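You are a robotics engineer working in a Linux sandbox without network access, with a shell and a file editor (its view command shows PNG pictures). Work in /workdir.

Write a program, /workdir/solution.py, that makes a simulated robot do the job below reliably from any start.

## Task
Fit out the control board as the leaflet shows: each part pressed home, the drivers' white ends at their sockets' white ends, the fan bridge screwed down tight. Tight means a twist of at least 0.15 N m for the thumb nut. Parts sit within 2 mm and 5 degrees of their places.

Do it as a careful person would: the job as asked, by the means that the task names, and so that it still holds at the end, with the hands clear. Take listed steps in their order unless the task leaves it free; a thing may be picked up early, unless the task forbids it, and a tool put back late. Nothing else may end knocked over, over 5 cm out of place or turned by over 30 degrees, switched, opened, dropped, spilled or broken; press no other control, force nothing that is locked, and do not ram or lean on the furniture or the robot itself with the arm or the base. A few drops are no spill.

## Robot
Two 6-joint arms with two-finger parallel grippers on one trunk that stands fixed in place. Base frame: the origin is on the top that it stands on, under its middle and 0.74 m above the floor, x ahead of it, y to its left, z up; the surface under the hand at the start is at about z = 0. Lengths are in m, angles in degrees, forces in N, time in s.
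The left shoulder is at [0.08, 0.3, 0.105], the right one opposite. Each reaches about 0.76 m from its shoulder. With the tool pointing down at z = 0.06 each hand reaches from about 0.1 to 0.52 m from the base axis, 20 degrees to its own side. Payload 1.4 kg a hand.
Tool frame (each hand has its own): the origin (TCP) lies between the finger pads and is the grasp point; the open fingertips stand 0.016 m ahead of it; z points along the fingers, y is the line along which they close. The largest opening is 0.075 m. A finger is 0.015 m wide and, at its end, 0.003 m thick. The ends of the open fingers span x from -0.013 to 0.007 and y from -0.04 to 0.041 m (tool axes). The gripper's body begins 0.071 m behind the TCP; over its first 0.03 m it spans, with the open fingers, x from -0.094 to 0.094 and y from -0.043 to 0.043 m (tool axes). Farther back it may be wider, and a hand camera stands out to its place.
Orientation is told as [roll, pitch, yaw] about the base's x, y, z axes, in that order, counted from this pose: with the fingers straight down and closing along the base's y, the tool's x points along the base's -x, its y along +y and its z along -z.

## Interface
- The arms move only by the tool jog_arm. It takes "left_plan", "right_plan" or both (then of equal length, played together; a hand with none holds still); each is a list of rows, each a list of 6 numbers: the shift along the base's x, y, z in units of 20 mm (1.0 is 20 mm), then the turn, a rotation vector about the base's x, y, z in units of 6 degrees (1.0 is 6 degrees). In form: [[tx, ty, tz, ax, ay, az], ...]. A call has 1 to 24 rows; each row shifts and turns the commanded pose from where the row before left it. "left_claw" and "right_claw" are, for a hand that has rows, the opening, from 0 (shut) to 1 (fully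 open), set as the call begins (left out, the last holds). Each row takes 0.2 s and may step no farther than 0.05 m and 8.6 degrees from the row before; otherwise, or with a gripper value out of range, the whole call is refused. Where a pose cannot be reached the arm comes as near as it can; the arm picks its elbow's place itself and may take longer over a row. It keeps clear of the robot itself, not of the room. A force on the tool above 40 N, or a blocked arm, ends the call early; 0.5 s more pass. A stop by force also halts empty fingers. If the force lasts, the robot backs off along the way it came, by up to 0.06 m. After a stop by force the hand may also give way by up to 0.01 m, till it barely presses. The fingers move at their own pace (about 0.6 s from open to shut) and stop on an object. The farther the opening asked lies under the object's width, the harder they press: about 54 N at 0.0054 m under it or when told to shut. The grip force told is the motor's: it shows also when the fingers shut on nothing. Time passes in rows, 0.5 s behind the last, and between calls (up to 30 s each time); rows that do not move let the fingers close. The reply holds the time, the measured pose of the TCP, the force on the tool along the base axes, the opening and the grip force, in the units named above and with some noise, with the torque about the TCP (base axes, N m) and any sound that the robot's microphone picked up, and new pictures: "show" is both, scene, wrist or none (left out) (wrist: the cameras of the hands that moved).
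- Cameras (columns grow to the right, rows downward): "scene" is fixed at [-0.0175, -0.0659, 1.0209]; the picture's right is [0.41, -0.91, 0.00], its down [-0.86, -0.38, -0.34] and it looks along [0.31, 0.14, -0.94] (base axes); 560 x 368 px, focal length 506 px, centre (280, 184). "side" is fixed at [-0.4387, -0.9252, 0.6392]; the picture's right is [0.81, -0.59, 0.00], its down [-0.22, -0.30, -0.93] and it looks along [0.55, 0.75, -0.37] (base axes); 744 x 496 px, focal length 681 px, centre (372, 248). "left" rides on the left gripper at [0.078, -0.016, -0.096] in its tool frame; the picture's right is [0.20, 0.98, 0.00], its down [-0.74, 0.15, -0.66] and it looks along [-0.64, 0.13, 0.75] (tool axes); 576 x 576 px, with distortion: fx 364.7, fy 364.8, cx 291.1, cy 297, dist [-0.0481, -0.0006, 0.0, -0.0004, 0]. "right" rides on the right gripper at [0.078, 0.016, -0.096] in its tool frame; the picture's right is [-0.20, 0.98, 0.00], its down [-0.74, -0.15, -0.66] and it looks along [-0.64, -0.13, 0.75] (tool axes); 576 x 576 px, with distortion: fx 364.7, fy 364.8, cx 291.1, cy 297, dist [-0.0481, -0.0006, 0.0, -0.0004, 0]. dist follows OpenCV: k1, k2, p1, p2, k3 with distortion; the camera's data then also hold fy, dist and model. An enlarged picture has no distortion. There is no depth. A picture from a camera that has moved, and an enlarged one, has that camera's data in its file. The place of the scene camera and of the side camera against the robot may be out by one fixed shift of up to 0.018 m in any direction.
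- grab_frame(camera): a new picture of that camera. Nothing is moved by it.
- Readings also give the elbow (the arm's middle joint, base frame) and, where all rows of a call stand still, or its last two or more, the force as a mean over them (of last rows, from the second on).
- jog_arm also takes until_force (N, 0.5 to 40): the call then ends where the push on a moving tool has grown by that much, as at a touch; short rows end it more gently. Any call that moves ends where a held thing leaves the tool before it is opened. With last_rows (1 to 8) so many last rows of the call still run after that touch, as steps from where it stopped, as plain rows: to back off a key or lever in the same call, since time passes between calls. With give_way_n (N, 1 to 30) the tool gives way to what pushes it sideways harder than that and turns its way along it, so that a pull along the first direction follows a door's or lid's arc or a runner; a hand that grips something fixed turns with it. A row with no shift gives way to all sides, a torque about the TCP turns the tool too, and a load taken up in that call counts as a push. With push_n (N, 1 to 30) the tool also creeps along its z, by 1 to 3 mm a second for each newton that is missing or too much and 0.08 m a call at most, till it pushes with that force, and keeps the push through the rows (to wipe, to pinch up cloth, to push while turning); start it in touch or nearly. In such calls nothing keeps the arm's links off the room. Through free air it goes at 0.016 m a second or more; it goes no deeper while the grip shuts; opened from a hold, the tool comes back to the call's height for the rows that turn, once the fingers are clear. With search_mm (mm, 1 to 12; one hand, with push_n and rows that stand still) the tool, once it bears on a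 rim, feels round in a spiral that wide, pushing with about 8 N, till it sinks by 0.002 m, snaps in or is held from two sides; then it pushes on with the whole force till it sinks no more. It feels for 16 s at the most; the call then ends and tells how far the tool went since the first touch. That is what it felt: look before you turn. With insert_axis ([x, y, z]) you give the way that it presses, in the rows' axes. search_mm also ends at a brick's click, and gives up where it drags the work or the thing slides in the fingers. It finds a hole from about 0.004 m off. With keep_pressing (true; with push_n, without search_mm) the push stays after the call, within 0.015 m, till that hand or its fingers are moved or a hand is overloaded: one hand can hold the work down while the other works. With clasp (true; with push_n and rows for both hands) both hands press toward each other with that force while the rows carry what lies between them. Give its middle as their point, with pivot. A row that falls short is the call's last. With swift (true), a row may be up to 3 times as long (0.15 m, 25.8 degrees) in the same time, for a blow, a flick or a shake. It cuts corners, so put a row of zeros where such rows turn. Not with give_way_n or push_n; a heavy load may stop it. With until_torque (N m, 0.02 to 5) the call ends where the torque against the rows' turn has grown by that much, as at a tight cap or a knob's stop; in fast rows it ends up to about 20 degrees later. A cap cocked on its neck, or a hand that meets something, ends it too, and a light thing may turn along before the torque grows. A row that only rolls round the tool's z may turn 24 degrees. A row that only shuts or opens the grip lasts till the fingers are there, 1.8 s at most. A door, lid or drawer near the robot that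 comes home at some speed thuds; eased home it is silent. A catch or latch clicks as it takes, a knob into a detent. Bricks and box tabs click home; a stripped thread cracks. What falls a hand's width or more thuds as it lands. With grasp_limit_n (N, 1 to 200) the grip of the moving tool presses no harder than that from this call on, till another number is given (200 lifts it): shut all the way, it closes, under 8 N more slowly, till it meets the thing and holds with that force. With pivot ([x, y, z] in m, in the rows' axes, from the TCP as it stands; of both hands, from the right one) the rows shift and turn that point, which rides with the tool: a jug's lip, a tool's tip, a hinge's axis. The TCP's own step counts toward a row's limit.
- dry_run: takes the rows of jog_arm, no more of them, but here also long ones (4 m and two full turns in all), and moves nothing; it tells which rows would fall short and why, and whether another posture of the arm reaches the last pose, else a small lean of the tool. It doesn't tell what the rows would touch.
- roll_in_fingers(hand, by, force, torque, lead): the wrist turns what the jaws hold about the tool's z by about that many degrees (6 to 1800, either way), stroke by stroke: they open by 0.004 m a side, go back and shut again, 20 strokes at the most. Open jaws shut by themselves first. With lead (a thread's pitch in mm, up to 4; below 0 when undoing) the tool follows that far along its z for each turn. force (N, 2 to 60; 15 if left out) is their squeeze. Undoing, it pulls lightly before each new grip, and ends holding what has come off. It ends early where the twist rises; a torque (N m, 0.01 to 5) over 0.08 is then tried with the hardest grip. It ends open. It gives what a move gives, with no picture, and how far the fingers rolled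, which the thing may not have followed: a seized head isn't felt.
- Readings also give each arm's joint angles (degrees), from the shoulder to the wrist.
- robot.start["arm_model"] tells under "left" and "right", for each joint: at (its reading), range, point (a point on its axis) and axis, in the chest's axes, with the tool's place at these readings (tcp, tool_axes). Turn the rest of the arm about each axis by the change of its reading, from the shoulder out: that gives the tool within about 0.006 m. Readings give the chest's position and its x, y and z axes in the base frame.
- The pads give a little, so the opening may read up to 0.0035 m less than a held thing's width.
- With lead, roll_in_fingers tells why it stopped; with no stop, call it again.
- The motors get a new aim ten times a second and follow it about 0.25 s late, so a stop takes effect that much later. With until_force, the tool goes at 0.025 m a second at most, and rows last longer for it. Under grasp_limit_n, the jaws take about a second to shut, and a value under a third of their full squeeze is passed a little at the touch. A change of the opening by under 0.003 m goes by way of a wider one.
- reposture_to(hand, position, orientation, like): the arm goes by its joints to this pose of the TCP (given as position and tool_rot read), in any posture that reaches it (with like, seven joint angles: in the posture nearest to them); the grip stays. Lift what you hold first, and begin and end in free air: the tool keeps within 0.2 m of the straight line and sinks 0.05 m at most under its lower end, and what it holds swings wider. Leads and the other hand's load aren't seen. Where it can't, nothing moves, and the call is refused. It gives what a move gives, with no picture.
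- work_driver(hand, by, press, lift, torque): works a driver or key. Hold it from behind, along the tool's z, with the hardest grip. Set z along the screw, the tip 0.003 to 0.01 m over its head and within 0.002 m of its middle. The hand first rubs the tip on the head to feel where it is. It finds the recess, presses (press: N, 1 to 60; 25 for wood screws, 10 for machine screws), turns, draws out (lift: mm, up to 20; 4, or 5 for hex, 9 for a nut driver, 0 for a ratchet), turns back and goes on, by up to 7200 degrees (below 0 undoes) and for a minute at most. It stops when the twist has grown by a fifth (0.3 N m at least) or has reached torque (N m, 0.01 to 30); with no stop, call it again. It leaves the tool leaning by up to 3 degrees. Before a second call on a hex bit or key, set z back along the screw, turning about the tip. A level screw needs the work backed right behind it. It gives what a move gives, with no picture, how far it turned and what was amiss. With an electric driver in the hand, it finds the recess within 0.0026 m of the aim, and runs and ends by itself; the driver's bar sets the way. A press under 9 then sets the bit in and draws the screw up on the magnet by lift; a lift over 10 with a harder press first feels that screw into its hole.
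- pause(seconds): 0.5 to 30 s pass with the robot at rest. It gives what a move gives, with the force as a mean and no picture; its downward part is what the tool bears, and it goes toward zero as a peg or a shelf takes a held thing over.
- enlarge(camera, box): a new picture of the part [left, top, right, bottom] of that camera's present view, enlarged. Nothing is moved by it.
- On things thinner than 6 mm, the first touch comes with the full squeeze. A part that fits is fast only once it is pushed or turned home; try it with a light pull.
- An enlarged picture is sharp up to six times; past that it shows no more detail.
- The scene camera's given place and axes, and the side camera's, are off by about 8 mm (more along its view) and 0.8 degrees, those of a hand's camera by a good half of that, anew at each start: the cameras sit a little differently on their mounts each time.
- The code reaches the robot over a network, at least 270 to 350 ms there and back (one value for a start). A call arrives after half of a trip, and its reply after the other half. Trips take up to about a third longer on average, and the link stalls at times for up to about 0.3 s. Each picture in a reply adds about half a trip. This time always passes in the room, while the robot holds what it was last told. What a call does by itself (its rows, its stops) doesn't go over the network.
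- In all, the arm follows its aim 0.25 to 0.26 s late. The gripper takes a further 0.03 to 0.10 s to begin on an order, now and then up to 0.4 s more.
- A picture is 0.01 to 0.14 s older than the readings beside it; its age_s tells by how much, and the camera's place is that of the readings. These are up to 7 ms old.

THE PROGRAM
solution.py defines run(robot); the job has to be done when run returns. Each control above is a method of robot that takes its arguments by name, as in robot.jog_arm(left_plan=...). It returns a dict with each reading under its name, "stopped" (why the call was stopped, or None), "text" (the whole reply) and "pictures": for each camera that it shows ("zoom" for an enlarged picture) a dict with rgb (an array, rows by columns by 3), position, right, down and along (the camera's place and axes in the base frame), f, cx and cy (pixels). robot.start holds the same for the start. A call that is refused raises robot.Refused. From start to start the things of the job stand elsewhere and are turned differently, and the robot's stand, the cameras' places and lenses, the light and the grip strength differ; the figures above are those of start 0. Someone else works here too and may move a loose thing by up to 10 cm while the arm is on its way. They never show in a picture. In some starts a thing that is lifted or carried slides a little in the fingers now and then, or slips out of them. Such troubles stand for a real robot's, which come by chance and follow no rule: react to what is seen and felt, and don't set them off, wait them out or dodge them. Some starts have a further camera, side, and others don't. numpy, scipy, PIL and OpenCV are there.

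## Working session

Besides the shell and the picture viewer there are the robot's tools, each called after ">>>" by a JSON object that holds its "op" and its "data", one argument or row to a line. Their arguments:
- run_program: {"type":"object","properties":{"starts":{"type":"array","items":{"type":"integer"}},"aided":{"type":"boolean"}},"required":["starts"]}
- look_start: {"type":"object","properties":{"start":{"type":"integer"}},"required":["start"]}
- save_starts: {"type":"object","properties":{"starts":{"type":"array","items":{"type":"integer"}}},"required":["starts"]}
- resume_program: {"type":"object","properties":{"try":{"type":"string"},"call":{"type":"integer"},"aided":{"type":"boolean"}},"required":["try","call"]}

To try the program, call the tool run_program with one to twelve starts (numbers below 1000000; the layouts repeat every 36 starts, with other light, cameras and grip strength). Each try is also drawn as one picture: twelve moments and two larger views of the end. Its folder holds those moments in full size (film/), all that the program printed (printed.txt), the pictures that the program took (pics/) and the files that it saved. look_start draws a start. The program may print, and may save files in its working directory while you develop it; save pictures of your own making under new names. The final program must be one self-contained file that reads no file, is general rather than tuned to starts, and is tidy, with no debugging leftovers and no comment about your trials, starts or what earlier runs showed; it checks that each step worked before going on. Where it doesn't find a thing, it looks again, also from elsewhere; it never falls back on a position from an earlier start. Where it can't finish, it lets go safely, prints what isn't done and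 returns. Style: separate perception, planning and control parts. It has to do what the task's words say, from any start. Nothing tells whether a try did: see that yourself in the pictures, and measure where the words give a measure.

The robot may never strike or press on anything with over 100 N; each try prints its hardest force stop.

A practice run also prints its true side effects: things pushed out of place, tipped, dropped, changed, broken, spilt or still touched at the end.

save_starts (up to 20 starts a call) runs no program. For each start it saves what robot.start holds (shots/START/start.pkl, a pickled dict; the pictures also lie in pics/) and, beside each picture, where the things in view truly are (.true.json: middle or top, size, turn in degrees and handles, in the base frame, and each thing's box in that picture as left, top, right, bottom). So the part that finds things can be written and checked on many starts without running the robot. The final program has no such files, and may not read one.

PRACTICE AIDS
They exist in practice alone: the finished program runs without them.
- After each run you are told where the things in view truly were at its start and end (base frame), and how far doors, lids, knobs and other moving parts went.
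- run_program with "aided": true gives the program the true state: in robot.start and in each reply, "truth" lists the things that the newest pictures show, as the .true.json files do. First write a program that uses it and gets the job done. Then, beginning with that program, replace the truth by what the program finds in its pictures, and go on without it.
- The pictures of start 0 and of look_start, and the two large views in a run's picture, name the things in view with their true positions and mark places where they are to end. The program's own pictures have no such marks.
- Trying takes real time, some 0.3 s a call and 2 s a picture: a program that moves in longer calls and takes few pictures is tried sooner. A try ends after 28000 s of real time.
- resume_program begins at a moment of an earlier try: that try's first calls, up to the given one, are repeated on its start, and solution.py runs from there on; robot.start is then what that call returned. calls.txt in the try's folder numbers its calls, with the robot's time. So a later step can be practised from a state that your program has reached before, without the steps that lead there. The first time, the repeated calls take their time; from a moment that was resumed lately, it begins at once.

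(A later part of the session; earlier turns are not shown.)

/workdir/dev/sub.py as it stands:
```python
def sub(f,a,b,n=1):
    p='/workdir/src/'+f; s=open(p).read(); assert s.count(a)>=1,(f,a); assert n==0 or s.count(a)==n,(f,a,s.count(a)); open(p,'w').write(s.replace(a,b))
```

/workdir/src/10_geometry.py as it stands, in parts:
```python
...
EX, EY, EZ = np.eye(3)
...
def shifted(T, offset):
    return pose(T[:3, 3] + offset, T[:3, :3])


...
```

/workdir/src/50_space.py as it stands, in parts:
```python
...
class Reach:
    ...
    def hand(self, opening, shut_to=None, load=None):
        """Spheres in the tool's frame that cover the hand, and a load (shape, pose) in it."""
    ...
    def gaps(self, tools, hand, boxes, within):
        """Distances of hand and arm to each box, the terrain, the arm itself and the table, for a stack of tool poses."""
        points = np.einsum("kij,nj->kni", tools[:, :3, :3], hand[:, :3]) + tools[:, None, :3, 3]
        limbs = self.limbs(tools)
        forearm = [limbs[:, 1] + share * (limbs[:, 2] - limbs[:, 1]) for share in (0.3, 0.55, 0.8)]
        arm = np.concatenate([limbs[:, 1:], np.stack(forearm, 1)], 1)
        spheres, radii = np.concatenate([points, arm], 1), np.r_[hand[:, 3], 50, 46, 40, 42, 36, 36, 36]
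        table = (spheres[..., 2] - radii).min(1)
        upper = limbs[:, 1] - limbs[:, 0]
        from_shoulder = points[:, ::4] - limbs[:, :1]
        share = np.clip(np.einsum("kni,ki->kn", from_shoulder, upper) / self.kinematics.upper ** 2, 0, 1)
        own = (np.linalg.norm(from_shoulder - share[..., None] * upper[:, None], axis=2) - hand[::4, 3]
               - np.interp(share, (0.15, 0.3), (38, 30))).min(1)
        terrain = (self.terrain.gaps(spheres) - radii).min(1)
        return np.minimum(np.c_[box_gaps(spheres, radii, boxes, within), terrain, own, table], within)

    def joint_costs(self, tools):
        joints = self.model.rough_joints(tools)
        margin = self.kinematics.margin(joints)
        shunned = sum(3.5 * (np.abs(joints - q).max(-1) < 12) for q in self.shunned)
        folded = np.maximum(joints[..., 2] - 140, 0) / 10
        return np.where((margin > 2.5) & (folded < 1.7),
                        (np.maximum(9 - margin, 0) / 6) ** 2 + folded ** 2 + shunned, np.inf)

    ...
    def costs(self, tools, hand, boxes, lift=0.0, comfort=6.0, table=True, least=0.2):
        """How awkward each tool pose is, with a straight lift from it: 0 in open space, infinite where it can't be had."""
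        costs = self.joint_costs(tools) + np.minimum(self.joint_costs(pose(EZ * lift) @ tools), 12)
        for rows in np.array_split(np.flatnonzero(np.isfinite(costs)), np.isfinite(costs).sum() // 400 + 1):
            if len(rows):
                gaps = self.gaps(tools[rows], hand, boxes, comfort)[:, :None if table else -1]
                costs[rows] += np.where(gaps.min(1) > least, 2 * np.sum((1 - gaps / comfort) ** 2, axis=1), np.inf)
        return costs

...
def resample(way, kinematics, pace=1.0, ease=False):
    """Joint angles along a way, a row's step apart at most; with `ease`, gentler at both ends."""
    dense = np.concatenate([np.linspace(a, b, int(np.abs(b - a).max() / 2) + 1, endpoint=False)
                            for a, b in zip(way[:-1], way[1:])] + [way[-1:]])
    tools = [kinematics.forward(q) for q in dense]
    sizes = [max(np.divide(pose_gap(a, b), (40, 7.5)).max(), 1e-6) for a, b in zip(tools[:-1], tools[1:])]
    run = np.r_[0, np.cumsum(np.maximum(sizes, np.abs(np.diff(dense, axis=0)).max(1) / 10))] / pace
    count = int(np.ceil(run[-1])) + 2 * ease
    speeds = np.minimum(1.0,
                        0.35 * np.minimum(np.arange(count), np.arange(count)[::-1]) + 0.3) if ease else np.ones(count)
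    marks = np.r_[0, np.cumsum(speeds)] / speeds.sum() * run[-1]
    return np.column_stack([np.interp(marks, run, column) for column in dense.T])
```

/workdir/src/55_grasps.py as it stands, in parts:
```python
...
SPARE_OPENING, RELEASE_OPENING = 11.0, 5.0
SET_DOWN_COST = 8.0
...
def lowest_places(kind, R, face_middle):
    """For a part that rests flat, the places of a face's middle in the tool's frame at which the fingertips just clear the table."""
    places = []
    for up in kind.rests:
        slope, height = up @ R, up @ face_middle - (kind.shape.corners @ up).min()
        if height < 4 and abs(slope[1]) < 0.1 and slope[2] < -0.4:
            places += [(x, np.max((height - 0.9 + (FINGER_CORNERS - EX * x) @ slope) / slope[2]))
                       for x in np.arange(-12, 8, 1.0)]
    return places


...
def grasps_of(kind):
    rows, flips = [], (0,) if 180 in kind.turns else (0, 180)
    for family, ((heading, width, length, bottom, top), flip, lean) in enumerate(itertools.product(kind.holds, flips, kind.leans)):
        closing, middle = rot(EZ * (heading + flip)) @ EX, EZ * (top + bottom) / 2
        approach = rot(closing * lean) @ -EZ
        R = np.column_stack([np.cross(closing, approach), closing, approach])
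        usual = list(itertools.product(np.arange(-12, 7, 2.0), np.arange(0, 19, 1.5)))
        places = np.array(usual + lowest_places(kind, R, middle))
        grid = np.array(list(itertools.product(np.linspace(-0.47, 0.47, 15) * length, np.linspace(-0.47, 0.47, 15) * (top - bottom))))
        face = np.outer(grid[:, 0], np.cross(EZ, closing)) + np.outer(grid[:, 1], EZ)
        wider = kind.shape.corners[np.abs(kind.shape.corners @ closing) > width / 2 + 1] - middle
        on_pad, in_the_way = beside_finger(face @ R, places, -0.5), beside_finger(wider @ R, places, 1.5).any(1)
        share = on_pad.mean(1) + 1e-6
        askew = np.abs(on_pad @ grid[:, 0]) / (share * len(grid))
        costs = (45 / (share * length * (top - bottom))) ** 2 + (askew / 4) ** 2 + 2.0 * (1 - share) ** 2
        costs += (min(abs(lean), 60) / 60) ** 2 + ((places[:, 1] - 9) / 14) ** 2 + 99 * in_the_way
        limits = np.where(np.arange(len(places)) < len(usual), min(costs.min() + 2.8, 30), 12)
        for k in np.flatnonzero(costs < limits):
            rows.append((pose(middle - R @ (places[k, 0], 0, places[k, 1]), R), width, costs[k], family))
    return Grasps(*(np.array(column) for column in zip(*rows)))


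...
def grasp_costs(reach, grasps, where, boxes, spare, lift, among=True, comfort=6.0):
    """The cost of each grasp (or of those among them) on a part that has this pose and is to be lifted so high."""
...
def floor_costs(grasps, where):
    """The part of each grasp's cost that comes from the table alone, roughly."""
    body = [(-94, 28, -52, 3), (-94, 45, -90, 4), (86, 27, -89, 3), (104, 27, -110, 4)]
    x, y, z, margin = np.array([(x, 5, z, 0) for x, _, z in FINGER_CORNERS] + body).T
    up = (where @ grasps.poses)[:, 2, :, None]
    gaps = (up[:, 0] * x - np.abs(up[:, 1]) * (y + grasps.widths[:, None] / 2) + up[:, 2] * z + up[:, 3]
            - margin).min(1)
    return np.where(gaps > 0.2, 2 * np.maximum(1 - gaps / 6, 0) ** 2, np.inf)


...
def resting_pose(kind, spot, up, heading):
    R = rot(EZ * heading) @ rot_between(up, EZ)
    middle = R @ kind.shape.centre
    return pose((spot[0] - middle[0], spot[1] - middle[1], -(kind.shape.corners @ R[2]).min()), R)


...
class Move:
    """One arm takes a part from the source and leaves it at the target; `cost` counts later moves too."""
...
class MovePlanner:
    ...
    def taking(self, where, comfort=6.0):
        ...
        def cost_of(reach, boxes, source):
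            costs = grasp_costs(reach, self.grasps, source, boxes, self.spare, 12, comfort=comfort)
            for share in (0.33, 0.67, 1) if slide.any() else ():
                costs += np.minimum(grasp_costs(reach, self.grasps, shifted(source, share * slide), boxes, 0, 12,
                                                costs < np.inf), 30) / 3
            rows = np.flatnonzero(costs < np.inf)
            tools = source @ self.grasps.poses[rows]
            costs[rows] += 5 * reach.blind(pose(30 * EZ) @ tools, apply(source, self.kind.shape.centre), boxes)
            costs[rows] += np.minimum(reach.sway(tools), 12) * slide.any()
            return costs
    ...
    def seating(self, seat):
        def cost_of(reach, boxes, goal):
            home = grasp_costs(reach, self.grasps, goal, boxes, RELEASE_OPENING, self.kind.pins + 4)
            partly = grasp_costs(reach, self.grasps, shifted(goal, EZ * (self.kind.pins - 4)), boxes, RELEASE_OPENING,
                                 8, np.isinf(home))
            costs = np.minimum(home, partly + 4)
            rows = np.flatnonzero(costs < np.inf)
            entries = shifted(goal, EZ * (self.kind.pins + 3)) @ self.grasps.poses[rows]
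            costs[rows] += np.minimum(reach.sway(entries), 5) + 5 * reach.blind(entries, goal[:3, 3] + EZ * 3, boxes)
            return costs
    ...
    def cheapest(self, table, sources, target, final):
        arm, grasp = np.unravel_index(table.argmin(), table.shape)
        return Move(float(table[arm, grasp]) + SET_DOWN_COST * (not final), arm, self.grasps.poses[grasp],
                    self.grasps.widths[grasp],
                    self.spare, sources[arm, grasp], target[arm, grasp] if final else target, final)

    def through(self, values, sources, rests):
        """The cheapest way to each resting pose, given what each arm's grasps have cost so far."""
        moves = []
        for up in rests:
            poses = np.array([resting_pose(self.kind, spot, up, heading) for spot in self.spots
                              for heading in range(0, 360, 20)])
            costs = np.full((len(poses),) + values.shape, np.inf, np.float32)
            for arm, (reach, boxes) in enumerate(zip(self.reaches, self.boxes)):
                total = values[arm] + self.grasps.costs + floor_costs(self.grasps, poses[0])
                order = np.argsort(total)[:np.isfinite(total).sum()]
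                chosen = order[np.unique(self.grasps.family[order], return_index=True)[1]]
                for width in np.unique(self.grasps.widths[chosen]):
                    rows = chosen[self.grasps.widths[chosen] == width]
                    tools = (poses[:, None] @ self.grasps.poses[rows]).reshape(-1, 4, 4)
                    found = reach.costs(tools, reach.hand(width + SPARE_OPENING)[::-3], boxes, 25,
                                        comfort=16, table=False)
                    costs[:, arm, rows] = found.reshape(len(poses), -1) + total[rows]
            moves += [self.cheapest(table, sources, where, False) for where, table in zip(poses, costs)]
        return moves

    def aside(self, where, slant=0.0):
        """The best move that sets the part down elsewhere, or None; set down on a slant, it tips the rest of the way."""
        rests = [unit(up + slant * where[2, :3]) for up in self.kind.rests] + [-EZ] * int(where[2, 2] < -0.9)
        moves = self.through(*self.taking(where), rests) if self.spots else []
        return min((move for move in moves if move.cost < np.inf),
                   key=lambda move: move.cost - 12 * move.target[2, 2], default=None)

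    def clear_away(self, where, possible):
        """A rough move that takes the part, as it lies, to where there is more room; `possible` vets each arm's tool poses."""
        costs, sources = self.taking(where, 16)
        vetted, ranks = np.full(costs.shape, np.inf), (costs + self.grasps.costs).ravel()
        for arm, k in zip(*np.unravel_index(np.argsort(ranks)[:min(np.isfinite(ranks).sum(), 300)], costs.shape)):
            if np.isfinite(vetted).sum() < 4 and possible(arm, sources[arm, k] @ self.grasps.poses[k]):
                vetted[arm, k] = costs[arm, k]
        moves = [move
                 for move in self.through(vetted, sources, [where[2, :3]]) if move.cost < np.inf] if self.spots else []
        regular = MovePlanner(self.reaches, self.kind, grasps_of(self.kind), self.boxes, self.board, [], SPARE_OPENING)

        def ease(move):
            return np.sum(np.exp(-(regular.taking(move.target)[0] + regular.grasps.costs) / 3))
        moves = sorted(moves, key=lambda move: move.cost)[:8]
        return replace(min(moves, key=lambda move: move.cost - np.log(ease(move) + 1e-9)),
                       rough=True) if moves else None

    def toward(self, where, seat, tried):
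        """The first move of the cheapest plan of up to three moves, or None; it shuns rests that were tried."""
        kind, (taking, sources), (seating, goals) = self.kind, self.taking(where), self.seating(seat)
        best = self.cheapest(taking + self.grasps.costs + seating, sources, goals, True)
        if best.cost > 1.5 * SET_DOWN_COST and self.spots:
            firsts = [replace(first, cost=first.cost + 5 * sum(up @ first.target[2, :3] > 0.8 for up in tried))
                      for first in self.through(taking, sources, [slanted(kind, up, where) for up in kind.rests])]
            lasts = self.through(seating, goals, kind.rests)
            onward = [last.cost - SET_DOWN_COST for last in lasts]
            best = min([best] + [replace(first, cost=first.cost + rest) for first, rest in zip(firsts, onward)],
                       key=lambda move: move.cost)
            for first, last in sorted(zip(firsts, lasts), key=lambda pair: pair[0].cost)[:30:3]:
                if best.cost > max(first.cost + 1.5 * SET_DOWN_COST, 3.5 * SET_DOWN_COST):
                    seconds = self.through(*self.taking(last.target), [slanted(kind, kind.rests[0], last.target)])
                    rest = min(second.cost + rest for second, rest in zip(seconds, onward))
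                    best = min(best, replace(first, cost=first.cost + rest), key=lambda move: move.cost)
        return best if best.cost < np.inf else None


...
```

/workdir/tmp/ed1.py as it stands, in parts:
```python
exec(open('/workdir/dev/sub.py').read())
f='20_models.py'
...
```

```bash
cd /workdir; cat > tmp/ed2.py <<'EOF'
exec(open('/workdir/dev/sub.py').read())
f='50_space.py'
sub(f,'"""Distances of hand and arm to each box, the terrain, the arm itself and the table, for a stack of tool poses."""','"""For each tool pose, the distance of hand and arm to each box, the terrain, the arm itself and the table."""')
sub(f,'"""How awkward each tool pose is, with a straight lift from it: 0 in open space, infinite where it can\'t be had."""','"""How awkward each tool pose is, with a straight lift from it: 0 in open space, infinite if impossible."""')
sub(f,'''        own = (np.linalg.norm(from_shoulder - share[..., None] * upper[:, None], axis=2) - hand[::4, 3]
               - np.interp(share, (0.15, 0.3), (38, 30))).min(1)
''','''        off_axis = np.linalg.norm(from_shoulder - share[..., None] * upper[:, None], axis=2)
        own = (off_axis - hand[::4, 3] - np.interp(share, (0.15, 0.3), (38, 30))).min(1)
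''')
sub(f,'''        return np.where((margin > 2.5) & (folded < 1.7),
                        (np.maximum(9 - margin, 0) / 6) ** 2 + folded ** 2 + shunned, np.inf)''','''        costs = (np.maximum(9 - margin, 0) / 6) ** 2 + folded ** 2 + shunned
        return np.where((margin > 2.5) & (folded < 1.7), costs, np.inf)''')
sub(f,'''    speeds = np.minimum(1.0,
                        0.35 * np.minimum(np.arange(count), np.arange(count)[::-1]) + 0.3) if ease else np.ones(count)''','''    from_ends = np.minimum(np.arange(count), np.arange(count)[::-1])
    speeds = np.minimum(1.0, 0.35 * from_ends + 0.3) if ease else np.ones(count)''')
f='55_grasps.py'
sub(f,'"""For a part that rests flat, the places of a face\'s middle in the tool\'s frame at which the fingertips just clear the table."""','"""For a flat part, the places of a face\'s middle in the tool\'s frame where the fingertips just clear the table."""')
sub(f,'''    rows, flips = [], (0,) if 180 in kind.turns else (0, 180)
    for family, ((heading, width, length, bottom, top), flip, lean) in enumerate(itertools.product(kind.holds, flips, kind.leans)):
''','''    rows, flips, spread = [], (0,) if 180 in kind.turns else (0, 180), np.linspace(-0.47, 0.47, 15)
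    for family, (hold, flip, lean) in enumerate(itertools.product(kind.holds, flips, kind.leans)):
        heading, width, length, bottom, top = hold
''')
sub(f,'np.linspace(-0.47, 0.47, 15) * length, np.linspace(-0.47, 0.47, 15) * (top - bottom)','spread * length, spread * (top - bottom)')
sub(f,'''    gaps = (up[:, 0] * x - np.abs(up[:, 1]) * (y + grasps.widths[:, None] / 2) + up[:, 2] * z + up[:, 3]
            - margin).min(1)
''','''    heights = up[:, 0] * x - np.abs(up[:, 1]) * (y + grasps.widths[:, None] / 2) + up[:, 2] * z + up[:, 3]
    gaps = (heights - margin).min(1)
''')
sub(f,'''                costs += np.minimum(grasp_costs(reach, self.grasps, shifted(source, share * slide), boxes, 0, 12,
                                                costs < np.inf), 30) / 3
''','''                on_way = grasp_costs(reach, self.grasps, shifted(source, share * slide), boxes, 0, 12, costs < np.inf)
                costs += np.minimum(on_way, 30) / 3
''')
sub(f,'''            partly = grasp_costs(reach, self.grasps, shifted(goal, EZ * (self.kind.pins - 4)), boxes, RELEASE_OPENING,
                                 8, np.isinf(home))
''','''            started = shifted(goal, EZ * (self.kind.pins - 4))
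            partly = grasp_costs(reach, self.grasps, started, boxes, RELEASE_OPENING, 8, np.isinf(home))
''')
sub(f,'''        return Move(float(table[arm, grasp]) + SET_DOWN_COST * (not final), arm, self.grasps.poses[grasp],
                    self.grasps.widths[grasp],
                    self.spare, sources[arm, grasp], target[arm, grasp] if final else target, final)''','''        cost = float(table[arm, grasp]) + SET_DOWN_COST * (not final)
        return Move(cost, arm, self.grasps.poses[grasp], self.grasps.widths[grasp], self.spare,
                    sources[arm, grasp], target[arm, grasp] if final else target, final)''')
sub(f,'''            poses = np.array([resting_pose(self.kind, spot, up, heading) for spot in self.spots
                              for heading in range(0, 360, 20)])''','''            poses = np.array([resting_pose(self.kind, spot, up, heading)
                              for spot in self.spots for heading in range(0, 360, 20)])''')
sub(f,'''                    found = reach.costs(tools, reach.hand(width + SPARE_OPENING)[::-3], boxes, 25,
                                        comfort=16, table=False)
''','''                    hand = reach.hand(width + SPARE_OPENING)[::-3]
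                    found = reach.costs(tools, hand, boxes, 25, comfort=16, table=False)
''')
sub(f,'"""The best move that sets the part down elsewhere, or None; set down on a slant, it tips the rest of the way."""','"""The best move that sets the part down elsewhere, or None; left on a slant, it tips the rest of the way."""')
sub(f,'''        return min((move for move in moves if move.cost < np.inf),
                   key=lambda move: move.cost - 12 * move.target[2, 2], default=None)''','''        moves = [move for move in moves if move.cost < np.inf]
        return min(moves, key=lambda move: move.cost - 12 * move.target[2, 2], default=None)''')
sub(f,'"""A rough move that takes the part, as it lies, to where there is more room; `possible` vets each arm\'s tool poses."""','"""A rough move that takes the part, as it lies, to more room; `possible` vets each arm\'s tool poses."""')
sub(f,'''        moves = [move
                 for move in self.through(vetted, sources, [where[2, :3]]) if move.cost < np.inf] if self.spots else []
''','''        moves = self.through(vetted, sources, [where[2, :3]]) if self.spots else []
        moves = sorted((move for move in moves if move.cost < np.inf), key=lambda move: move.cost)[:8]
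''')
sub(f,'''        moves = sorted(moves, key=lambda move: move.cost)[:8]
        return replace(min(moves, key=lambda move: move.cost - np.log(ease(move) + 1e-9)),
                       rough=True) if moves else None''','''        best = min(moves, key=lambda move: move.cost - np.log(ease(move) + 1e-9), default=None)
        return best and replace(best, rough=True)''')
sub(f,'''            best = min([best] + [replace(first, cost=first.cost + rest) for first, rest in zip(firsts, onward)],
                       key=lambda move: move.cost)
''','''            in_two = [replace(first, cost=first.cost + rest) for first, rest in zip(firsts, onward)]
            best = min([best] + in_two, key=lambda move: move.cost)
''')
EOF
python3 tmp/ed2.py; cat src/60_control.py src/70_eyes.py
```

```text
# ======================================================================================
# Control: the arms
# ======================================================================================

class Setback(Exception):
    """A step did not go as planned and has to be tried afresh."""


def tool_pose(position, angles):
    """The pose of a tool that is given in the robot's terms."""
    return pose(np.array(position) * 1000, Rotation.from_euler("xyz", angles, degrees=True).as_matrix() @ DOWN)


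class Arm:
    """One arm: its readings, its command, and moves that allow for the friction in its joints."""
    ROW = np.array([20.0, 20.0, 20.0, 6.0, 6.0, 6.0])
    GRAIN = np.array([0.1, 0.1, 0.1, 0.01, 0.01, 0.01])  # the robot rounds each row to this
    PLAY = np.array([0.15, 0.05, 0.05, 0.05, 0.05, 0.05])
    FRICTION = np.array([0.42, 0.74, 0.62, 0.42, 0.5, 0.42])
    STEP_ERROR = np.array([0.15, 0.2, 0.18, 0.1, 0.1, 0.1])
    STIFFNESS = np.array([80.0, 80.0, 80.0, 40.0, 10.0, 10.0])  # N m per radian

    def __init__(self, robot, side, terrain):
        self.robot, self.side = robot, side
        start = robot.start
        self.lens = start["pictures"][side]
        self.kinematics = Kinematics(start["arm_model"][side], np.array(start["chest position"]))
        self.model = ArmModel(self.kinematics, inv(self.told_tool(start)) @ camera_pose(self.lens))
        self.reach = Reach(self.model, terrain)
        self.q, self.play, self.trim = self.kinematics.joints(self.told_tool(start)), np.zeros(6), np.eye(4)
        self.aim, self.command, self.in_step = self.q, self.told_tool(start), False
        self.lead, self.barred = {-1: -self.FRICTION, 1: self.FRICTION.copy()}, []
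        self.load, self.held, self.gripped = None, np.eye(4), 0.0  # the part in the fingers, its pose there, their gap
        self.shifts = 0.02 * np.eye(6, 7)  # normal equations for the shifts between the camera's told place and the readings
        self.take(start)

    # Readings

    def told_tool(self, reply):
        return tool_pose(reply[self.side + "_position"], reply[self.side + "_tool_rot"])

    def pictured_tool(self, picture):
        """The tool's reading when a picture was taken. The camera's told place is off by fixed shifts, which are learned."""
        tool = camera_pose(picture) @ inv(self.model.told_mount)
        terms, miss = np.c_[np.eye(3), tool[:3, :3]], tool[:3, 3] - self.reading[:3, 3]
        if np.linalg.norm(miss) < 4:
            self.shifts += terms.T @ np.c_[terms, miss]
        return shifted(tool, -terms @ np.linalg.solve(self.shifts[:, :6], self.shifts[:, 6]))

    def note(self, told_tool):
        q = self.kinematics.joints(told_tool)
        self.play, self.q = np.clip(self.play + (q - self.q) / self.PLAY, -1, 1), q

    def take(self, reply):
        self.reading = self.told_tool(reply)
        self.note(self.reading)
        self.gap, self.torque = reply[self.side + "_finger_gap"] * 1000, reply[self.side + "_torque"]
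        return reply

    @property
    def tool(self):
        return self.trim @ self.model.tool(self.q, self.play)

    @property
    def carried(self):
        return self.tool @ self.held

    @property
    def lag(self):
        """How far the tool is held back from its command."""
        return pose_gap(self.command, self.kinematics.forward(self.q))[0]

    def joints_for(self, tool):
        """Joints for a tool pose, leaned as little as it takes to reach it."""
        axis = unit(np.cross(EZ, tool[:3, 3] - self.kinematics.base))
        for lean in sorted(np.arange(-20, 20.5, 1.0), key=abs):
            q = self.model.joints(inv(self.trim) @ pose(tool[:3, 3], rot(axis * lean) @ tool[:3, :3]), self.play)
            margins = np.minimum(q - self.kinematics.range[:, 0], self.kinematics.range[:, 1] - q)
            if np.all(margins > (-3, 0.8, 6, 0.8, -3, -3)):
                return q
        raise Setback(f"the {self.side} arm can't reach there")

    def is_barred(self, q):
        """Whether the robot would keep the arm from taking these joints, or has said so of joints much like them."""
        if any(np.abs(q - other).max() < 4 for other in self.barred):
            return True
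        row = difference(self.kinematics.forward(q), self.command) / self.ROW
        with suppress(self.robot.Refused):
            if "no clear posture" in self.robot.dry_run(**{self.side + "_plan": [row.tolist()]})["text"]:
                self.barred.append(q)
                return True
        return False

    def view(self, point=None, radius=0.0):
        """A picture of the whole field of the hand's camera, or enlarged round a point."""
        box = np.array([0, 0, 576, 576])
        if point is not None:
            local = apply(inv(self.tool @ self.model.mount), point)
            half = np.clip(self.lens["f"] * radius / local[2], 48, 288)
            slopes = local[:2] / local[2]
            middle = self.lens["f"] * slopes * (1 - 0.048 * slopes @ slopes) + (self.lens["cx"], self.lens["cy"])
            box = np.tile(np.round(np.clip(middle, half, 576 - half) - half), 2) + np.repeat([0, np.floor(2 * half)], 2)
        picture = self.robot.enlarge(camera=self.side, box=[int(v) for v in np.clip(box, 0, 576)])["pictures"]["zoom"]
        self.note(self.pictured_tool(picture))
        return View(picture, self.tool @ self.model.mount)

    def blockers(self):
        """What of the hand stands in its camera's way."""
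        return [(gripper_shape(round(self.gap)), self.tool)] + ([(self.load.kind.shape, self.carried)]
                                                                if self.load else [])

    # Commands

    def call(self, control, **arguments):
        try:
            return self.take(getattr(self.robot, control)(**arguments))
        except self.robot.Refused as refusal:
            raise Setback(f"the {self.side} arm refused: {refusal}") from None

    def jog(self, path, opening=None):
        """Commands the joints along a path, a row or more for each point of it."""
        path = [self.aim, *np.clip(path, self.kinematics.range[:, 0] + 0.3, self.kinematics.range[:, 1] - 0.3)]
        path = np.concatenate([resample(np.array(pair), self.kinematics, 1.12)[1:]
                               for pair in zip(path[:-1], path[1:])])
        claw = {} if opening is None else {self.side + "_claw": float(np.clip(opening / FULL_OPENING, 0, 1))}
        for first in range(0, len(path), 24):
            command, rows = self.command, []
            for aim in path[first:first + 24]:
                step = np.round(difference(self.kinematics.forward(aim), command) / self.GRAIN) * self.GRAIN
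                command = nudged(command, step)
                rows.append((step / self.ROW).tolist())
            reply = self.call("jog_arm", **{self.side + "_plan": rows}, **claw)
            self.aim, self.command = aim, command
            if reply["stopped"] or "out of reach" in reply["text"]:
                self.aim, self.command, self.in_step = self.q, self.told_tool(reply), False
                raise Setback(f"the {self.side} arm stopped early: {reply['stopped'] or 'out of reach'}")
        return reply

    def restart(self):
        """Goes by the joints to where it stands; after that the command is exactly known again."""
        q = np.clip(self.q, self.kinematics.range[:, 0] + 2, self.kinematics.range[:, 1] - 2)
        tool = self.kinematics.forward(q)
        position = (tool[:3, 3] / 1000).round(4).tolist()
        angles = Rotation.from_matrix(tool[:3, :3] @ DOWN).as_euler("xyz", degrees=True).round(1).tolist()
        self.in_step = True
        self.call("reposture_to", hand=self.side, position=position, orientation=angles,
                  like=np.insert(q, 2, 0.0).tolist())
        self.aim, self.command = q, tool_pose(position, angles)

    def slack(self):
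        """The command's lead on the joints at which they have no urge either way."""
        return (self.lead[1] + self.lead[-1]) / 2

    def bearing(self, force, point):
        """The command's lead on the joints with which a point of the tool exerts this force."""
        levers = np.degrees(self.kinematics.jacobian(self.q, point)[:3]) / 1000
        return np.degrees(force @ levers / self.STIFFNESS)

    def follow(self, way, pace=1.0, opening=None, dwell=2, bearing=0.0):
        """Moves along joint waypoints, leading each joint by its friction and by any bearing."""
        path = resample(np.array(way), self.kinematics, pace, ease=np.abs(way[-1] - way[0]).max() > 3) + bearing
        ways, leads = np.zeros(6), []
        for move in np.diff(path, axis=0):
            ways = np.where(np.abs(move) > 0.02, np.sign(move), ways)
            leads.append(np.select([ways > 0, ways < 0], [self.lead[1], self.lead[-1]], self.slack()))
        commands = path[1:] + leads
        self.jog([*commands, *[commands[-1]] * dwell, path[-1] + self.slack()], opening)

    def glide(self, tool, pace=0.3):
        """Moves the tool along a straight line."""
        start = self.tool
        step = difference(tool, start)
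        count = int(np.linalg.norm(step[:3]) / 10) + 1
        self.follow([self.q] + [self.joints_for(nudged(start, step * (k + 1) / count)) for k in range(count)], pace)

    def rise(self, shift, pace=0.3):
        """Shifts the tool as nearly as the arm can."""
        self.follow([self.q] + [self.reach.lifted(self.q, shift * share) for share in (0.25, 0.5, 0.75, 1)],
                    pace, dwell=1)

    def nudge(self, step):
        """Turns the joints by small amounts, and learns from how far they went."""
        before = self.q
        self.follow([before, before + step])
        for joint in np.flatnonzero(np.abs(step) > 0.02):
            way = int(np.sign(step[joint]))
            self.lead[way][joint] += np.clip(0.45 * (before[joint] + step[joint] - self.q[joint]), -0.15, 0.15)
        self.bound_leads(0.0, 3.2)

    def bound_leads(self, least, most):
        """Keeps the learned leads between these multiples of the usual friction."""
        self.lead = {way: way * np.clip(way * lead, least * self.FRICTION, most * self.FRICTION)
                     for way, lead in self.lead.items()}

    def settle(self, tool, tolerance, point=(0, 0, 0), rounds=5):
        """Brings a point of the tool to its goal with as few and as light joints as will do; tells if it is there."""
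        tolerance = np.asarray(tolerance, float)
        for remaining in range(rounds, -1, -1):
            now = self.tool @ pose(point)
            error = difference(tool @ pose(point), now) / tolerance
            if np.abs(error).max() <= 1 or not remaining:
                return np.abs(error).max() <= 1
            J = self.kinematics.jacobian(self.q + self.model.errors[:6], now[:3, 3]) / tolerance[:, None]
            options = []
            for used in itertools.product((0.0, 1.0), repeat=6):
                A = J * used
                step = np.linalg.solve(A.T @ A + 0.01 * np.eye(6), A.T @ error)
                left = np.abs(error - A @ step)
                options.append((np.sum(left ** 2) + np.sum((A * self.STEP_ERROR) ** 2)
                                + 100 * max(left.max() - 0.7, 0), step))
            self.nudge(min(options, key=lambda option: option[0])[1])

    def raised(self, tool, height):
        """The pose from which the shoulder alone brings the tool down by this height to the one given."""
        q = self.joints_for(tool)
        q[1] += height / self.kinematics.jacobian(q, tool[:3, 3])[2, 1]
        return self.trim @ self.model.tool(q, self.play)

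    def lower(self, level):
        """Lowers the tool to a level, or till it rests lightly on something, by the shoulder alone."""
        rate = self.kinematics.jacobian(self.q, self.tool[:3, 3])[2, 1]
        command, way = self.q + self.slack(), -np.sign(rate)
        command[1] = self.q[1] + way * 0.7 * self.FRICTION[1]
        for attempt in range(4):
            above, before = self.tool[2, 3] - level, self.q[1]
            if above < 0.5:
                break
            command[1] -= 0.9 * min(above, 2.5 if attempt else np.inf) / rate
            self.jog([*np.linspace(self.aim, command, int(above / 2.5) + 2)[1:], command])
            if way * (command[1]
                      - self.q[1]) > self.FRICTION[1] + 0.6 and abs(self.q[1] - before) < 0.15 + (not attempt) * 9:
                break

    def push(self, force, point):
        """Bears down on a point with so many newtons; tells whether a part was heard to snap home."""
        command = self.q + self.slack() + self.bearing(-EZ * force, point)
        return "snap" in self.jog([(self.aim + command) / 2, command, command, command])["text"]

    def relax(self):
        """Lets go of any push."""
        self.jog(np.linspace(self.aim, self.q + self.slack(), 4)[1:])

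    def grip(self, opening):
        self.jog([self.q + self.slack()] * 3, opening)


class Trunk:
    """Both arms; it takes them through free air."""

    def __init__(self, robot, bench):
        self.bench = bench
        self.arms = [Arm(robot, side, bench.terrain) for side in ("left", "right")]
        self.body = [box_between(pose(), (-55, -55, 0), (55, 55, 95)),
                     box_between(pose((0, 0, 60), rot(EY * -19)), (-25, -25, 0), (20, 25, 600)),
                     box_between(pose(), (-150, -260, 0), (0, 260, 150))]
        self.feet = [pose((*arm.kinematics.base[:2], 0)) for arm in self.arms]
        self.body += [box_between(foot, (-38, -103, 0), (38, 103, 6)) for foot in self.feet]
        bench.terrain.take([], [circle(*foot[:2, 3], 220) for foot in self.feet])

    def other(self, arm):
        return self.arms[arm is self.arms[0]]

    def nearest(self, point):
        """The arms, first the one that suits a point best."""
        return sorted(self.arms, key=lambda arm: 70 * self.is_parked(arm) - 2 * arm.reach.side * point[1])

    def parking(self, arm):
        return arm.kinematics.joints(pose((270, 420 * arm.reach.side, 170), rot(EZ * 25 * arm.reach.side) @ DOWN))

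    def is_parked(self, arm):
        return np.abs(arm.q - self.parking(arm)).max() < 5

    def boxes(self, arm, without=(), parked=True, snug=False):
        """Everything besides the terrain that this arm has to keep clear of; the feet with room to spare, or snug."""
        other = self.other(arm)
        feet = [box_between(foot, *(((-30, -30, 0), (30, 30, 100)) if snug else ((-45, -45, 0), (55, 45, 140))))
                for foot in self.feet]
        return self.bench.boxes([*without, arm.load]) + self.body + feet + other.reach.bulk(self.parking(other)
                                                                                            if parked else other.q)

    def park(self, arm):
        if not self.is_parked(arm):
            self.move(arm, self.parking(arm))

    def has_room(self, side, tool):
        """Whether an arm keeps clear of the robot's body at a tool pose and over it; where it is folded up, the robot is asked."""
< truncated lines 289-342 >
...           if fit.support > 0.4 and np.linalg.norm(fit.pose[:3, 3]) < 2.5:
                self.calibration.add_mount(arm.model, fit)

    def sight_board(self, arm, seen, tried):
        """Looks at the board from where that teaches most; tells whether it was seen."""
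        calibration, model = self.calibration, arm.model
        tried.append(arm.q + 360)
        ahead = pose((350, 70 * (0, 0, 1, -1)[len(tried) % 4], BOARD_HEIGHT))
        expected = ahead if calibration.board is None else calibration.board
        distances = (340,) if seen == 0 else (260, 340) if seen < 3 else (190, 260, 340)
        tools, sights = arm.reach.viewpoints(expected[:3, 3], distances, self.trunk.boxes(arm), 40 if seen < 3 else 20)
        options = [(q, sight)
                   for q, sight in zip(model.rough_joints(tools), sights) if np.abs(q - tried).max(1).min() > 15]

        def worth(option):
            q, sight = option
            far = np.abs(q - arm.q).max()
            if seen == 0:
                return -200 * sight[2] - 0.2 * far
            return np.linalg.slogdet(calibration.doubt(model, q))[1] - (far / (25 * seen + 10)) ** 2

        if not options:
            return False
        tried[-1] = max(options[::len(options) // 250 + 1], key=worth)[0]
        self.trunk.travel(arm, tried[-1])
        doubt = 99 if calibration.board is None else 2.5 * np.sqrt(np.trace(calibration.doubt(model, arm.q)[:3, :3]))
        view = arm.view(expected[:3, 3], 115 + 1.5 * doubt)
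        guesses = [expected] * (calibration.board is not None) + board_by_colour(view, expected[:3, 3])
        fit = find_board(view, guesses, doubt, arm.blockers())
        if fit:
            calibration.add_board(model, arm.q, arm.play, view.camera, fit)
            self.bench.fixtures[BOARD] = calibration.board
        return fit is not None

    # The whole bench

    def survey(self, near=None, kinds=(*SMALL_KINDS, BRIDGE)):
        """Looks over the bench, round a point first if one is given, till no part of these kinds is missing."""
        visited = []
        for sweep in range(3):
            interest = np.float32(WORK_AREA)
            if near is not None:
                interest *= 0.03 + np.exp(-0.5 * np.sum((CELLS - near[:2]) ** 2, axis=2) / 80 ** 2)
            charts = []
            for _ in range(14):
                with suppress(Setback):
                    arm = self.look_from_afar(interest, visited)
                    charts.append(self.chart(arm))
                    interest[grown(charts[-1].shown, -14)] = 0
                    self.find_large_things(charts)
                    self.find_small_parts(arm, charts[-1], thorough=near is not None or sweep > 0)
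                    self.bench.terrain.take(charts, self.bench.outlines())
                unseen = np.sum((interest > 0) & ~self.bench.terrain.paper) / WORK_AREA.sum()
                if not any(map(self.bench.missing, kinds)) and (near is not None or sweep or unseen < 0.1):
                    return
                if unseen < 0.015:
                    break

    def look_round(self, point):
        """Maps what has not been seen of the bench round a point; tells whether that freed any of it."""
        terrain, visited = self.bench.terrain, []
        near = grown(hull_of(point[None]), 140) & (CELLS[..., 0] < 600)
        unseen = near & ~terrain.shown & ~terrain.free
        interest = np.float32(unseen)
        for _ in range(3):
            if np.sum(interest) * CELL ** 2 > 600:
                with suppress(Setback):
                    arm = self.look_from_afar(interest, visited)
                    terrain.take([self.chart(arm)], self.bench.outlines())
                    interest[terrain.shown] = 0
        return np.sum(unseen & terrain.free) * CELL ** 2 > 300

    def chart(self, arm):
        body = [each.reach.limb_boxes(each.q, 32)[0] for each in self.trunk.arms] + self.trunk.body[:2]
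        return Chart(arm.view(), arm.blockers(), box_blockers(body))

    def look_from_afar(self, interest, visited):
        """Takes a camera to where it sees most of what is of interest, not from where it has been."""
        busy = [arm for arm in self.trunk.arms if not self.trunk.is_parked(arm)][-1:] or self.trunk.arms[:1]
        dense = cv2.GaussianBlur(interest[::5, ::5], (0, 0), 6, borderType=cv2.BORDER_CONSTANT)
        dense *= np.where(CELLS[::5, ::5, 1] * busy[0].reach.side > -30, 1.0, 0.2) * (interest[::5, ::5] > 0)
        target = np.r_[CELLS[::5, ::5][np.unravel_index(dense.argmax(), dense.shape)], 0]
        wanted = interest[::10, ::10] > 0
        points, weights = at_level(0)[::10, ::10][wanted], interest[::10, ::10][wanted]
        interest[grown(hull_of(target[None]), 20)] = 0
        arm = self.trunk.nearest(target)[0]
        tools, _ = arm.reach.viewpoints(np.minimum(target, (470, 999, 0)), (220, 250, 285, 320),
                                        self.trunk.boxes(arm), 14)
        if not len(tools):
            raise Setback("no place to look from")
        tools = tools[::len(tools) // 300 + 1]
        lens = {**arm.lens, "f": 0.93 * arm.lens["f"]}
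        view = View(lens, arm.model.mount)
        clear, worth = clear_pixels(view, [(gripper_shape(FULL_OPENING), np.eye(4))]), []
        clear = cv2.erode(np.uint8(clear), np.ones((5, 5)), borderValue=0) > 0
        joints = arm.model.rough_joints(tools)
        for tool, q in zip(tools, joints):
            view.camera = tool @ arm.model.mount
            again = sum(np.linalg.norm(view.camera[:3, 3] - eye) < 60 for eye in visited)
            worth.append((weights @ in_sight(view, clear, points) + 1e-3) / (1 + again)
                         / (1 + np.abs(q - arm.q).max() / 400))
        visited.append((tools[np.argmax(worth)] @ arm.model.mount)[:3, 3])
        self.trunk.travel(arm, joints[np.argmax(worth)], FULL_OPENING)
        return arm

    def find_large_things(self, charts):
        for shape, material in ((PAD, "pink"), (STAND, "metal")):
            if shape not in self.bench.fixtures and (fit := find_flat(charts, shape, material)):
                self.bench.fixtures[shape] = pose((*fit.pose[:2, 3], 0), rot(EZ * heading_of(fit.pose)))
        if self.bench.missing(BRIDGE) and (fit := find_flat(charts, BRIDGE.shape, BRIDGE.colour)):
            self.bench.add(Part(BRIDGE, fit.pose, np.linalg.inv(fit.information)))

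    def find_small_parts(self, arm, chart, thorough):
        """Takes an enlarged picture of each spot in a chart that may be a missing part."""
        bench, tried = self.bench, []
        for kind, cue in [(kind, kind.colour or "hole") for kind in SMALL_KINDS] + [(NUT, "gleam")] * thorough:
            lookalikes = ("white", "metal") if cue == "gleam" else ("green", "brass")
            alike = [BOARD] if kind is PLUG and not thorough else [solid for solid in BOARD.solids
                                                                   if solid.material in lookalikes]
            while bench.missing(kind):
                known = [part.corners for part in bench.parts] + [apply(bench.board, each.corners) for each in alike]
                seeds = [seed for seed in chart.seeds(cue, known)
                         if all(np.linalg.norm(seed - other) > 7 for other in tried)]
                if not seeds:
                    break
                tried.append(seeds[0])
                spot = chart.view.on_level(chart.view.pixels(seeds[0]), seeds[0][2] + bench.level_under(seeds[0]) / 2)
                view = arm.view(spot, 36)
                middle = sample(view.rgb, view.pixels(spot + np.mgrid[-9:10, -9:10, :1].T[0]))
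                kinds = [k for k in SMALL_KINDS
                         if k is kind or kind.colour and k.colour and likeness(middle, k.colour).mean() > 0.08]
                sightings = identify([(view, arm.blockers() + bench.blockers(spot))], kinds, spot)
                sightings = [each for each in sightings
                             if all(np.linalg.norm(each.part.middle - p.middle) > 9 for p in bench.parts)]
                if sightings and self.is_convincing(sightings[0]):
                    bench.ground(sightings[0].part)
                    bench.add(sightings[0].part)

    def is_convincing(self, sighting):
        """It takes more evidence for a part that isn't missed, and for a plug that may be just its socket."""
        part = sighting.part
        doubtful = not self.bench.missing(part.kind) or part.kind is PLUG and part.corners[:,
                                                                                           2].min() > BOARD_HEIGHT + 7
        return sighting.support > 0.55 and sighting.evidence > (150 if doubtful else 38)

    # One part

    def close_views(self, part):
        """Enlarged views (view, blockers) of a part from near by, each from another side."""
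        centre, size = part.middle, part.kind.shape.reach
        for arm in self.trunk.nearest(centre):
            boxes = self.trunk.boxes(arm, [part]) + [box_between(pose(centre * (1, 1, 0)), (-size, -size, 0),
                                                                 (size, size, centre[2] + 20))]
            tools, sights = arm.reach.viewpoints(centre, (170, 200, 235, 280)
                                                 if size < 40 else (220, 260, 300), boxes, 12)
            joints = arm.model.rough_joints(tools)
            cost = (np.degrees(np.arccos(-sights[:, 2])) / 12
                    - 2.7) ** 2 + np.linalg.norm(tools[:, :3, 3] - centre, axis=1) / 70
            for _ in range(min(len(tools), 4)):
                k = np.argmin(cost + np.abs(joints - arm.q).max(1) / 40)
                cost = cost + 12 * np.maximum(sights @ sights[k] - 0.55, 0)
                with suppress(Setback):
                    self.trunk.travel(arm, joints[k], FULL_OPENING)
                    self.anchor(arm, centre)
                    yield arm.view(centre, size + 16), arm.blockers() + self.bench.blockers(centre, [part])

    def inspect(self, part):
        """Makes sure of a loose part's pose; if it is gone, it is forgotten and looked for."""
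        views, best = [], None
        for sight in itertools.islice(self.close_views(part), 4):
            views.append(sight)
            if len(part.kind.rests) > 1:
                sightings = identify(views, [part.kind], part.middle, guess=part)
            else:
                sightings = [fit_in_views(views[::-1], part.kind, part.pose, 14)]
            best = sightings[0] if sightings[0].support > 0.5 else None
            if best is None:
                views = []
                if sightings[0].support < 0.25:
                    break
                continue
            shift, turn = np.linalg.norm(offset_from(part.kind, best.part.pose, part.pose).reshape(2, 3), axis=1)
            if lead_of(sightings) > 30 and (len(views) > 1 or shift < 8 and turn < 10 and best.support > 0.65):
                break
        if best is None:
            self.lose(part, part.middle)
            raise Setback(f"the {part.kind.name} is not where it was")
        part.pose, part.covariance = best.part.pose, best.part.covariance
        self.bench.ground(part, flat=True)
        self.bench.terrain.take([], [part.corners])

    def lose(self, part, near):
        self.bench.parts = [other for other in self.bench.parts if other is not part]
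        self.bench.last_seen[part.kind] = near

    def refit(self, arm, part):
        """Brings a part's pose up to date from where the arm stands; tells whether it was seen."""
        self.anchor(arm, part.middle)
        view = arm.view(part.middle, part.kind.shape.reach + 12)
        prior = np.linalg.inv(loosened(part.covariance, 1.2, 0.7))
        fit = track(view, part.kind, part.pose, prior, arm.blockers() + self.bench.blockers(part.middle, [part]))
        if fit.support > 0.5:
            part.pose, part.covariance = fit.pose, np.linalg.inv(fit.information)
        return fit.support > 0.5

    def measure_load(self, arm, view=None):
        """Finds how the load sits in the fingers; tells whether it was seen."""
        kind, fresh = arm.load.kind, view is None
        view = copy(arm.view(apply(arm.carried, kind.shape.centre), kind.shape.reach + 8) if fresh else view)
        view.camera, hand = arm.model.mount, [(gripper_shape(round(arm.gap)), np.eye(4))]
        loose = belief((1.5, 2, 1.2), (1.5, 4, 3))
        fit = track(view, kind, arm.held, loose, hand, 6)
        if not fresh and np.all(np.abs(difference(fit.pose, arm.held)) < (0.8, 0.5, 0.8, 1.5, 2.5, 1.5)):
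            fit = fit_shape(view, kind.shape, fit.pose, belief((0.5, 0.2, 0.5), (0.5, 1.5, 0.5)), 1.0, hand,
                            expected=arm.held)
        if fit.support > 0.4:
            arm.held = fit.pose
        return fit.support > 0.4

    def register(self, arm, point, radius):
        """Trims the arm's pose by a view of the board, or of the bridge that hides it, and measures any load; gives the view."""
        view = arm.view(point, radius)
        if arm.load and not (self.measure_load(arm, view) or self.measure_load(arm)):
            raise Setback(f"the {arm.load.kind.name} can't be made out in the fingers")
        marks = [(BOARD, self.bench.board)] + [(BRIDGE.shape, part.pose)
                                               for part in self.bench.parts if part.home and part.kind is BRIDGE]
        for shape, where in marks if arm.load else marks[::-1]:
            blockers = arm.blockers() + self.bench.blockers(point, [arm.load, shape])
            fit = fit_shape(view, shape, where, belief(1.5, 0.3), 3.0, blockers)
            if fit.support < 0.6:
                fit = max(fit, fit_shape(view, shape, where, belief(3, 0.5), 7.0, blockers),
                          key=lambda each: each.evidence)
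            if fit.support > 0.45 and fit.points > 40:
                arm.trim = where @ inv(fit.pose) @ arm.trim
                view.camera = arm.tool @ arm.model.mount
                return view
        raise Setback("the board can't be made out")

    def anchor(self, arm, point):
        """At a point near the board, trims the arm's pose by the board if that is in sight."""
        local = apply(inv(self.bench.board), point)
        if np.all(np.abs(local[:2]) < (135, 100)):
            with suppress(Setback):
                self.register(arm, apply(self.bench.board, np.clip(local, (-80, -45, 0), (80, 50, 0))), 60)

    def check_seat(self, arm, part, seat):
        """Sees how a part sits in its place: its offset (shift, turn), or None if it isn't there."""
        kind = part.kind
        view = self.register(arm, seat[:3, 3], kind.shape.reach + 25)
        blockers = arm.blockers() + self.bench.blockers(seat[:3, 3], [part])
        fit = find_in_seat(view, kind, seat, blockers)
        if fit.support < 0.5:
            return None
        part.pose, part.covariance = fit.pose, np.linalg.inv(fit.information)
        return offset_from(kind, fit.pose, seat)
```

```bash
cd /workdir; sed -n 286,316p src/60_control.py; sed -n 1,28p src/70_eyes.py
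```

```text
    def has_room(self, side, tool):
        """Whether an arm keeps clear of the robot's body at a tool pose and over it; where it is folded up, the robot is asked."""
        arm = self.arms[side]
        folded = [q for q in arm.model.rough_joints(np.array([tool, shifted(tool, EZ * 35)])) if q[2] > 128]
        if folded:
            self.park(self.other(arm))
        return not any(map(arm.is_barred, folded))

    def travel(self, arm, goal, opening=None):
        """Takes an arm to these joints, after the other has got out of the way."""
        self.park(self.other(arm))
        self.move(arm, goal, opening)

    def move(self, arm, goal, opening=None):
        hand = arm.reach.hand(max(arm.gap, opening or 0), load=arm.load and (arm.load.kind.shape, arm.held))
        try:
            if not arm.in_step:
                arm.restart()
            way = arm.reach.route(arm.q, goal, hand, self.boxes(arm, parked=False))
            if way is None:
                raise Setback(f"no clear way for the {arm.side} arm")
            arm.trim = np.eye(4)
            arm.bound_leads(0.5, 1.6)
            arm.follow(way, 0.8 if arm.load else 1.0, opening, dwell=1)
            if arm.lag > 25:
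                arm.relax()
                raise Setback(f"the {arm.side} arm was held back")
        except Setback:
            arm.reach.shunned.append(goal)
            raise


# ======================================================================================
# Control: taking the hands' cameras to where they see what is needed
# ======================================================================================

class Eyes:
    """Keeps the knowledge of the arms and of the bench up to date."""

    def __init__(self, trunk):
        self.trunk, self.bench = trunk, trunk.bench
        self.calibration = Calibration([arm.model for arm in trunk.arms])

    # The arms and the board

    def calibrate(self):
        for arm, fingers in [(arm, arm.view()) for arm in self.trunk.arms]:
            seen, tried = 0, []
            while seen < 9 and len(tried) < 18:
                with suppress(Setback):
                    seen += self.sight_board(arm, seen, tried)
            if seen < 5:
                raise Setback("the board was not found")
            fingers.camera = arm.model.mount
            fit = fit_shape(fingers, gripper_shape(round(arm.gap)), np.eye(4), belief(2.5, 0.5), reach=4)
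            if fit.support > 0.4 and np.linalg.norm(fit.pose[:3, 3]) < 2.5:
                self.calibration.add_mount(arm.model, fit)
```

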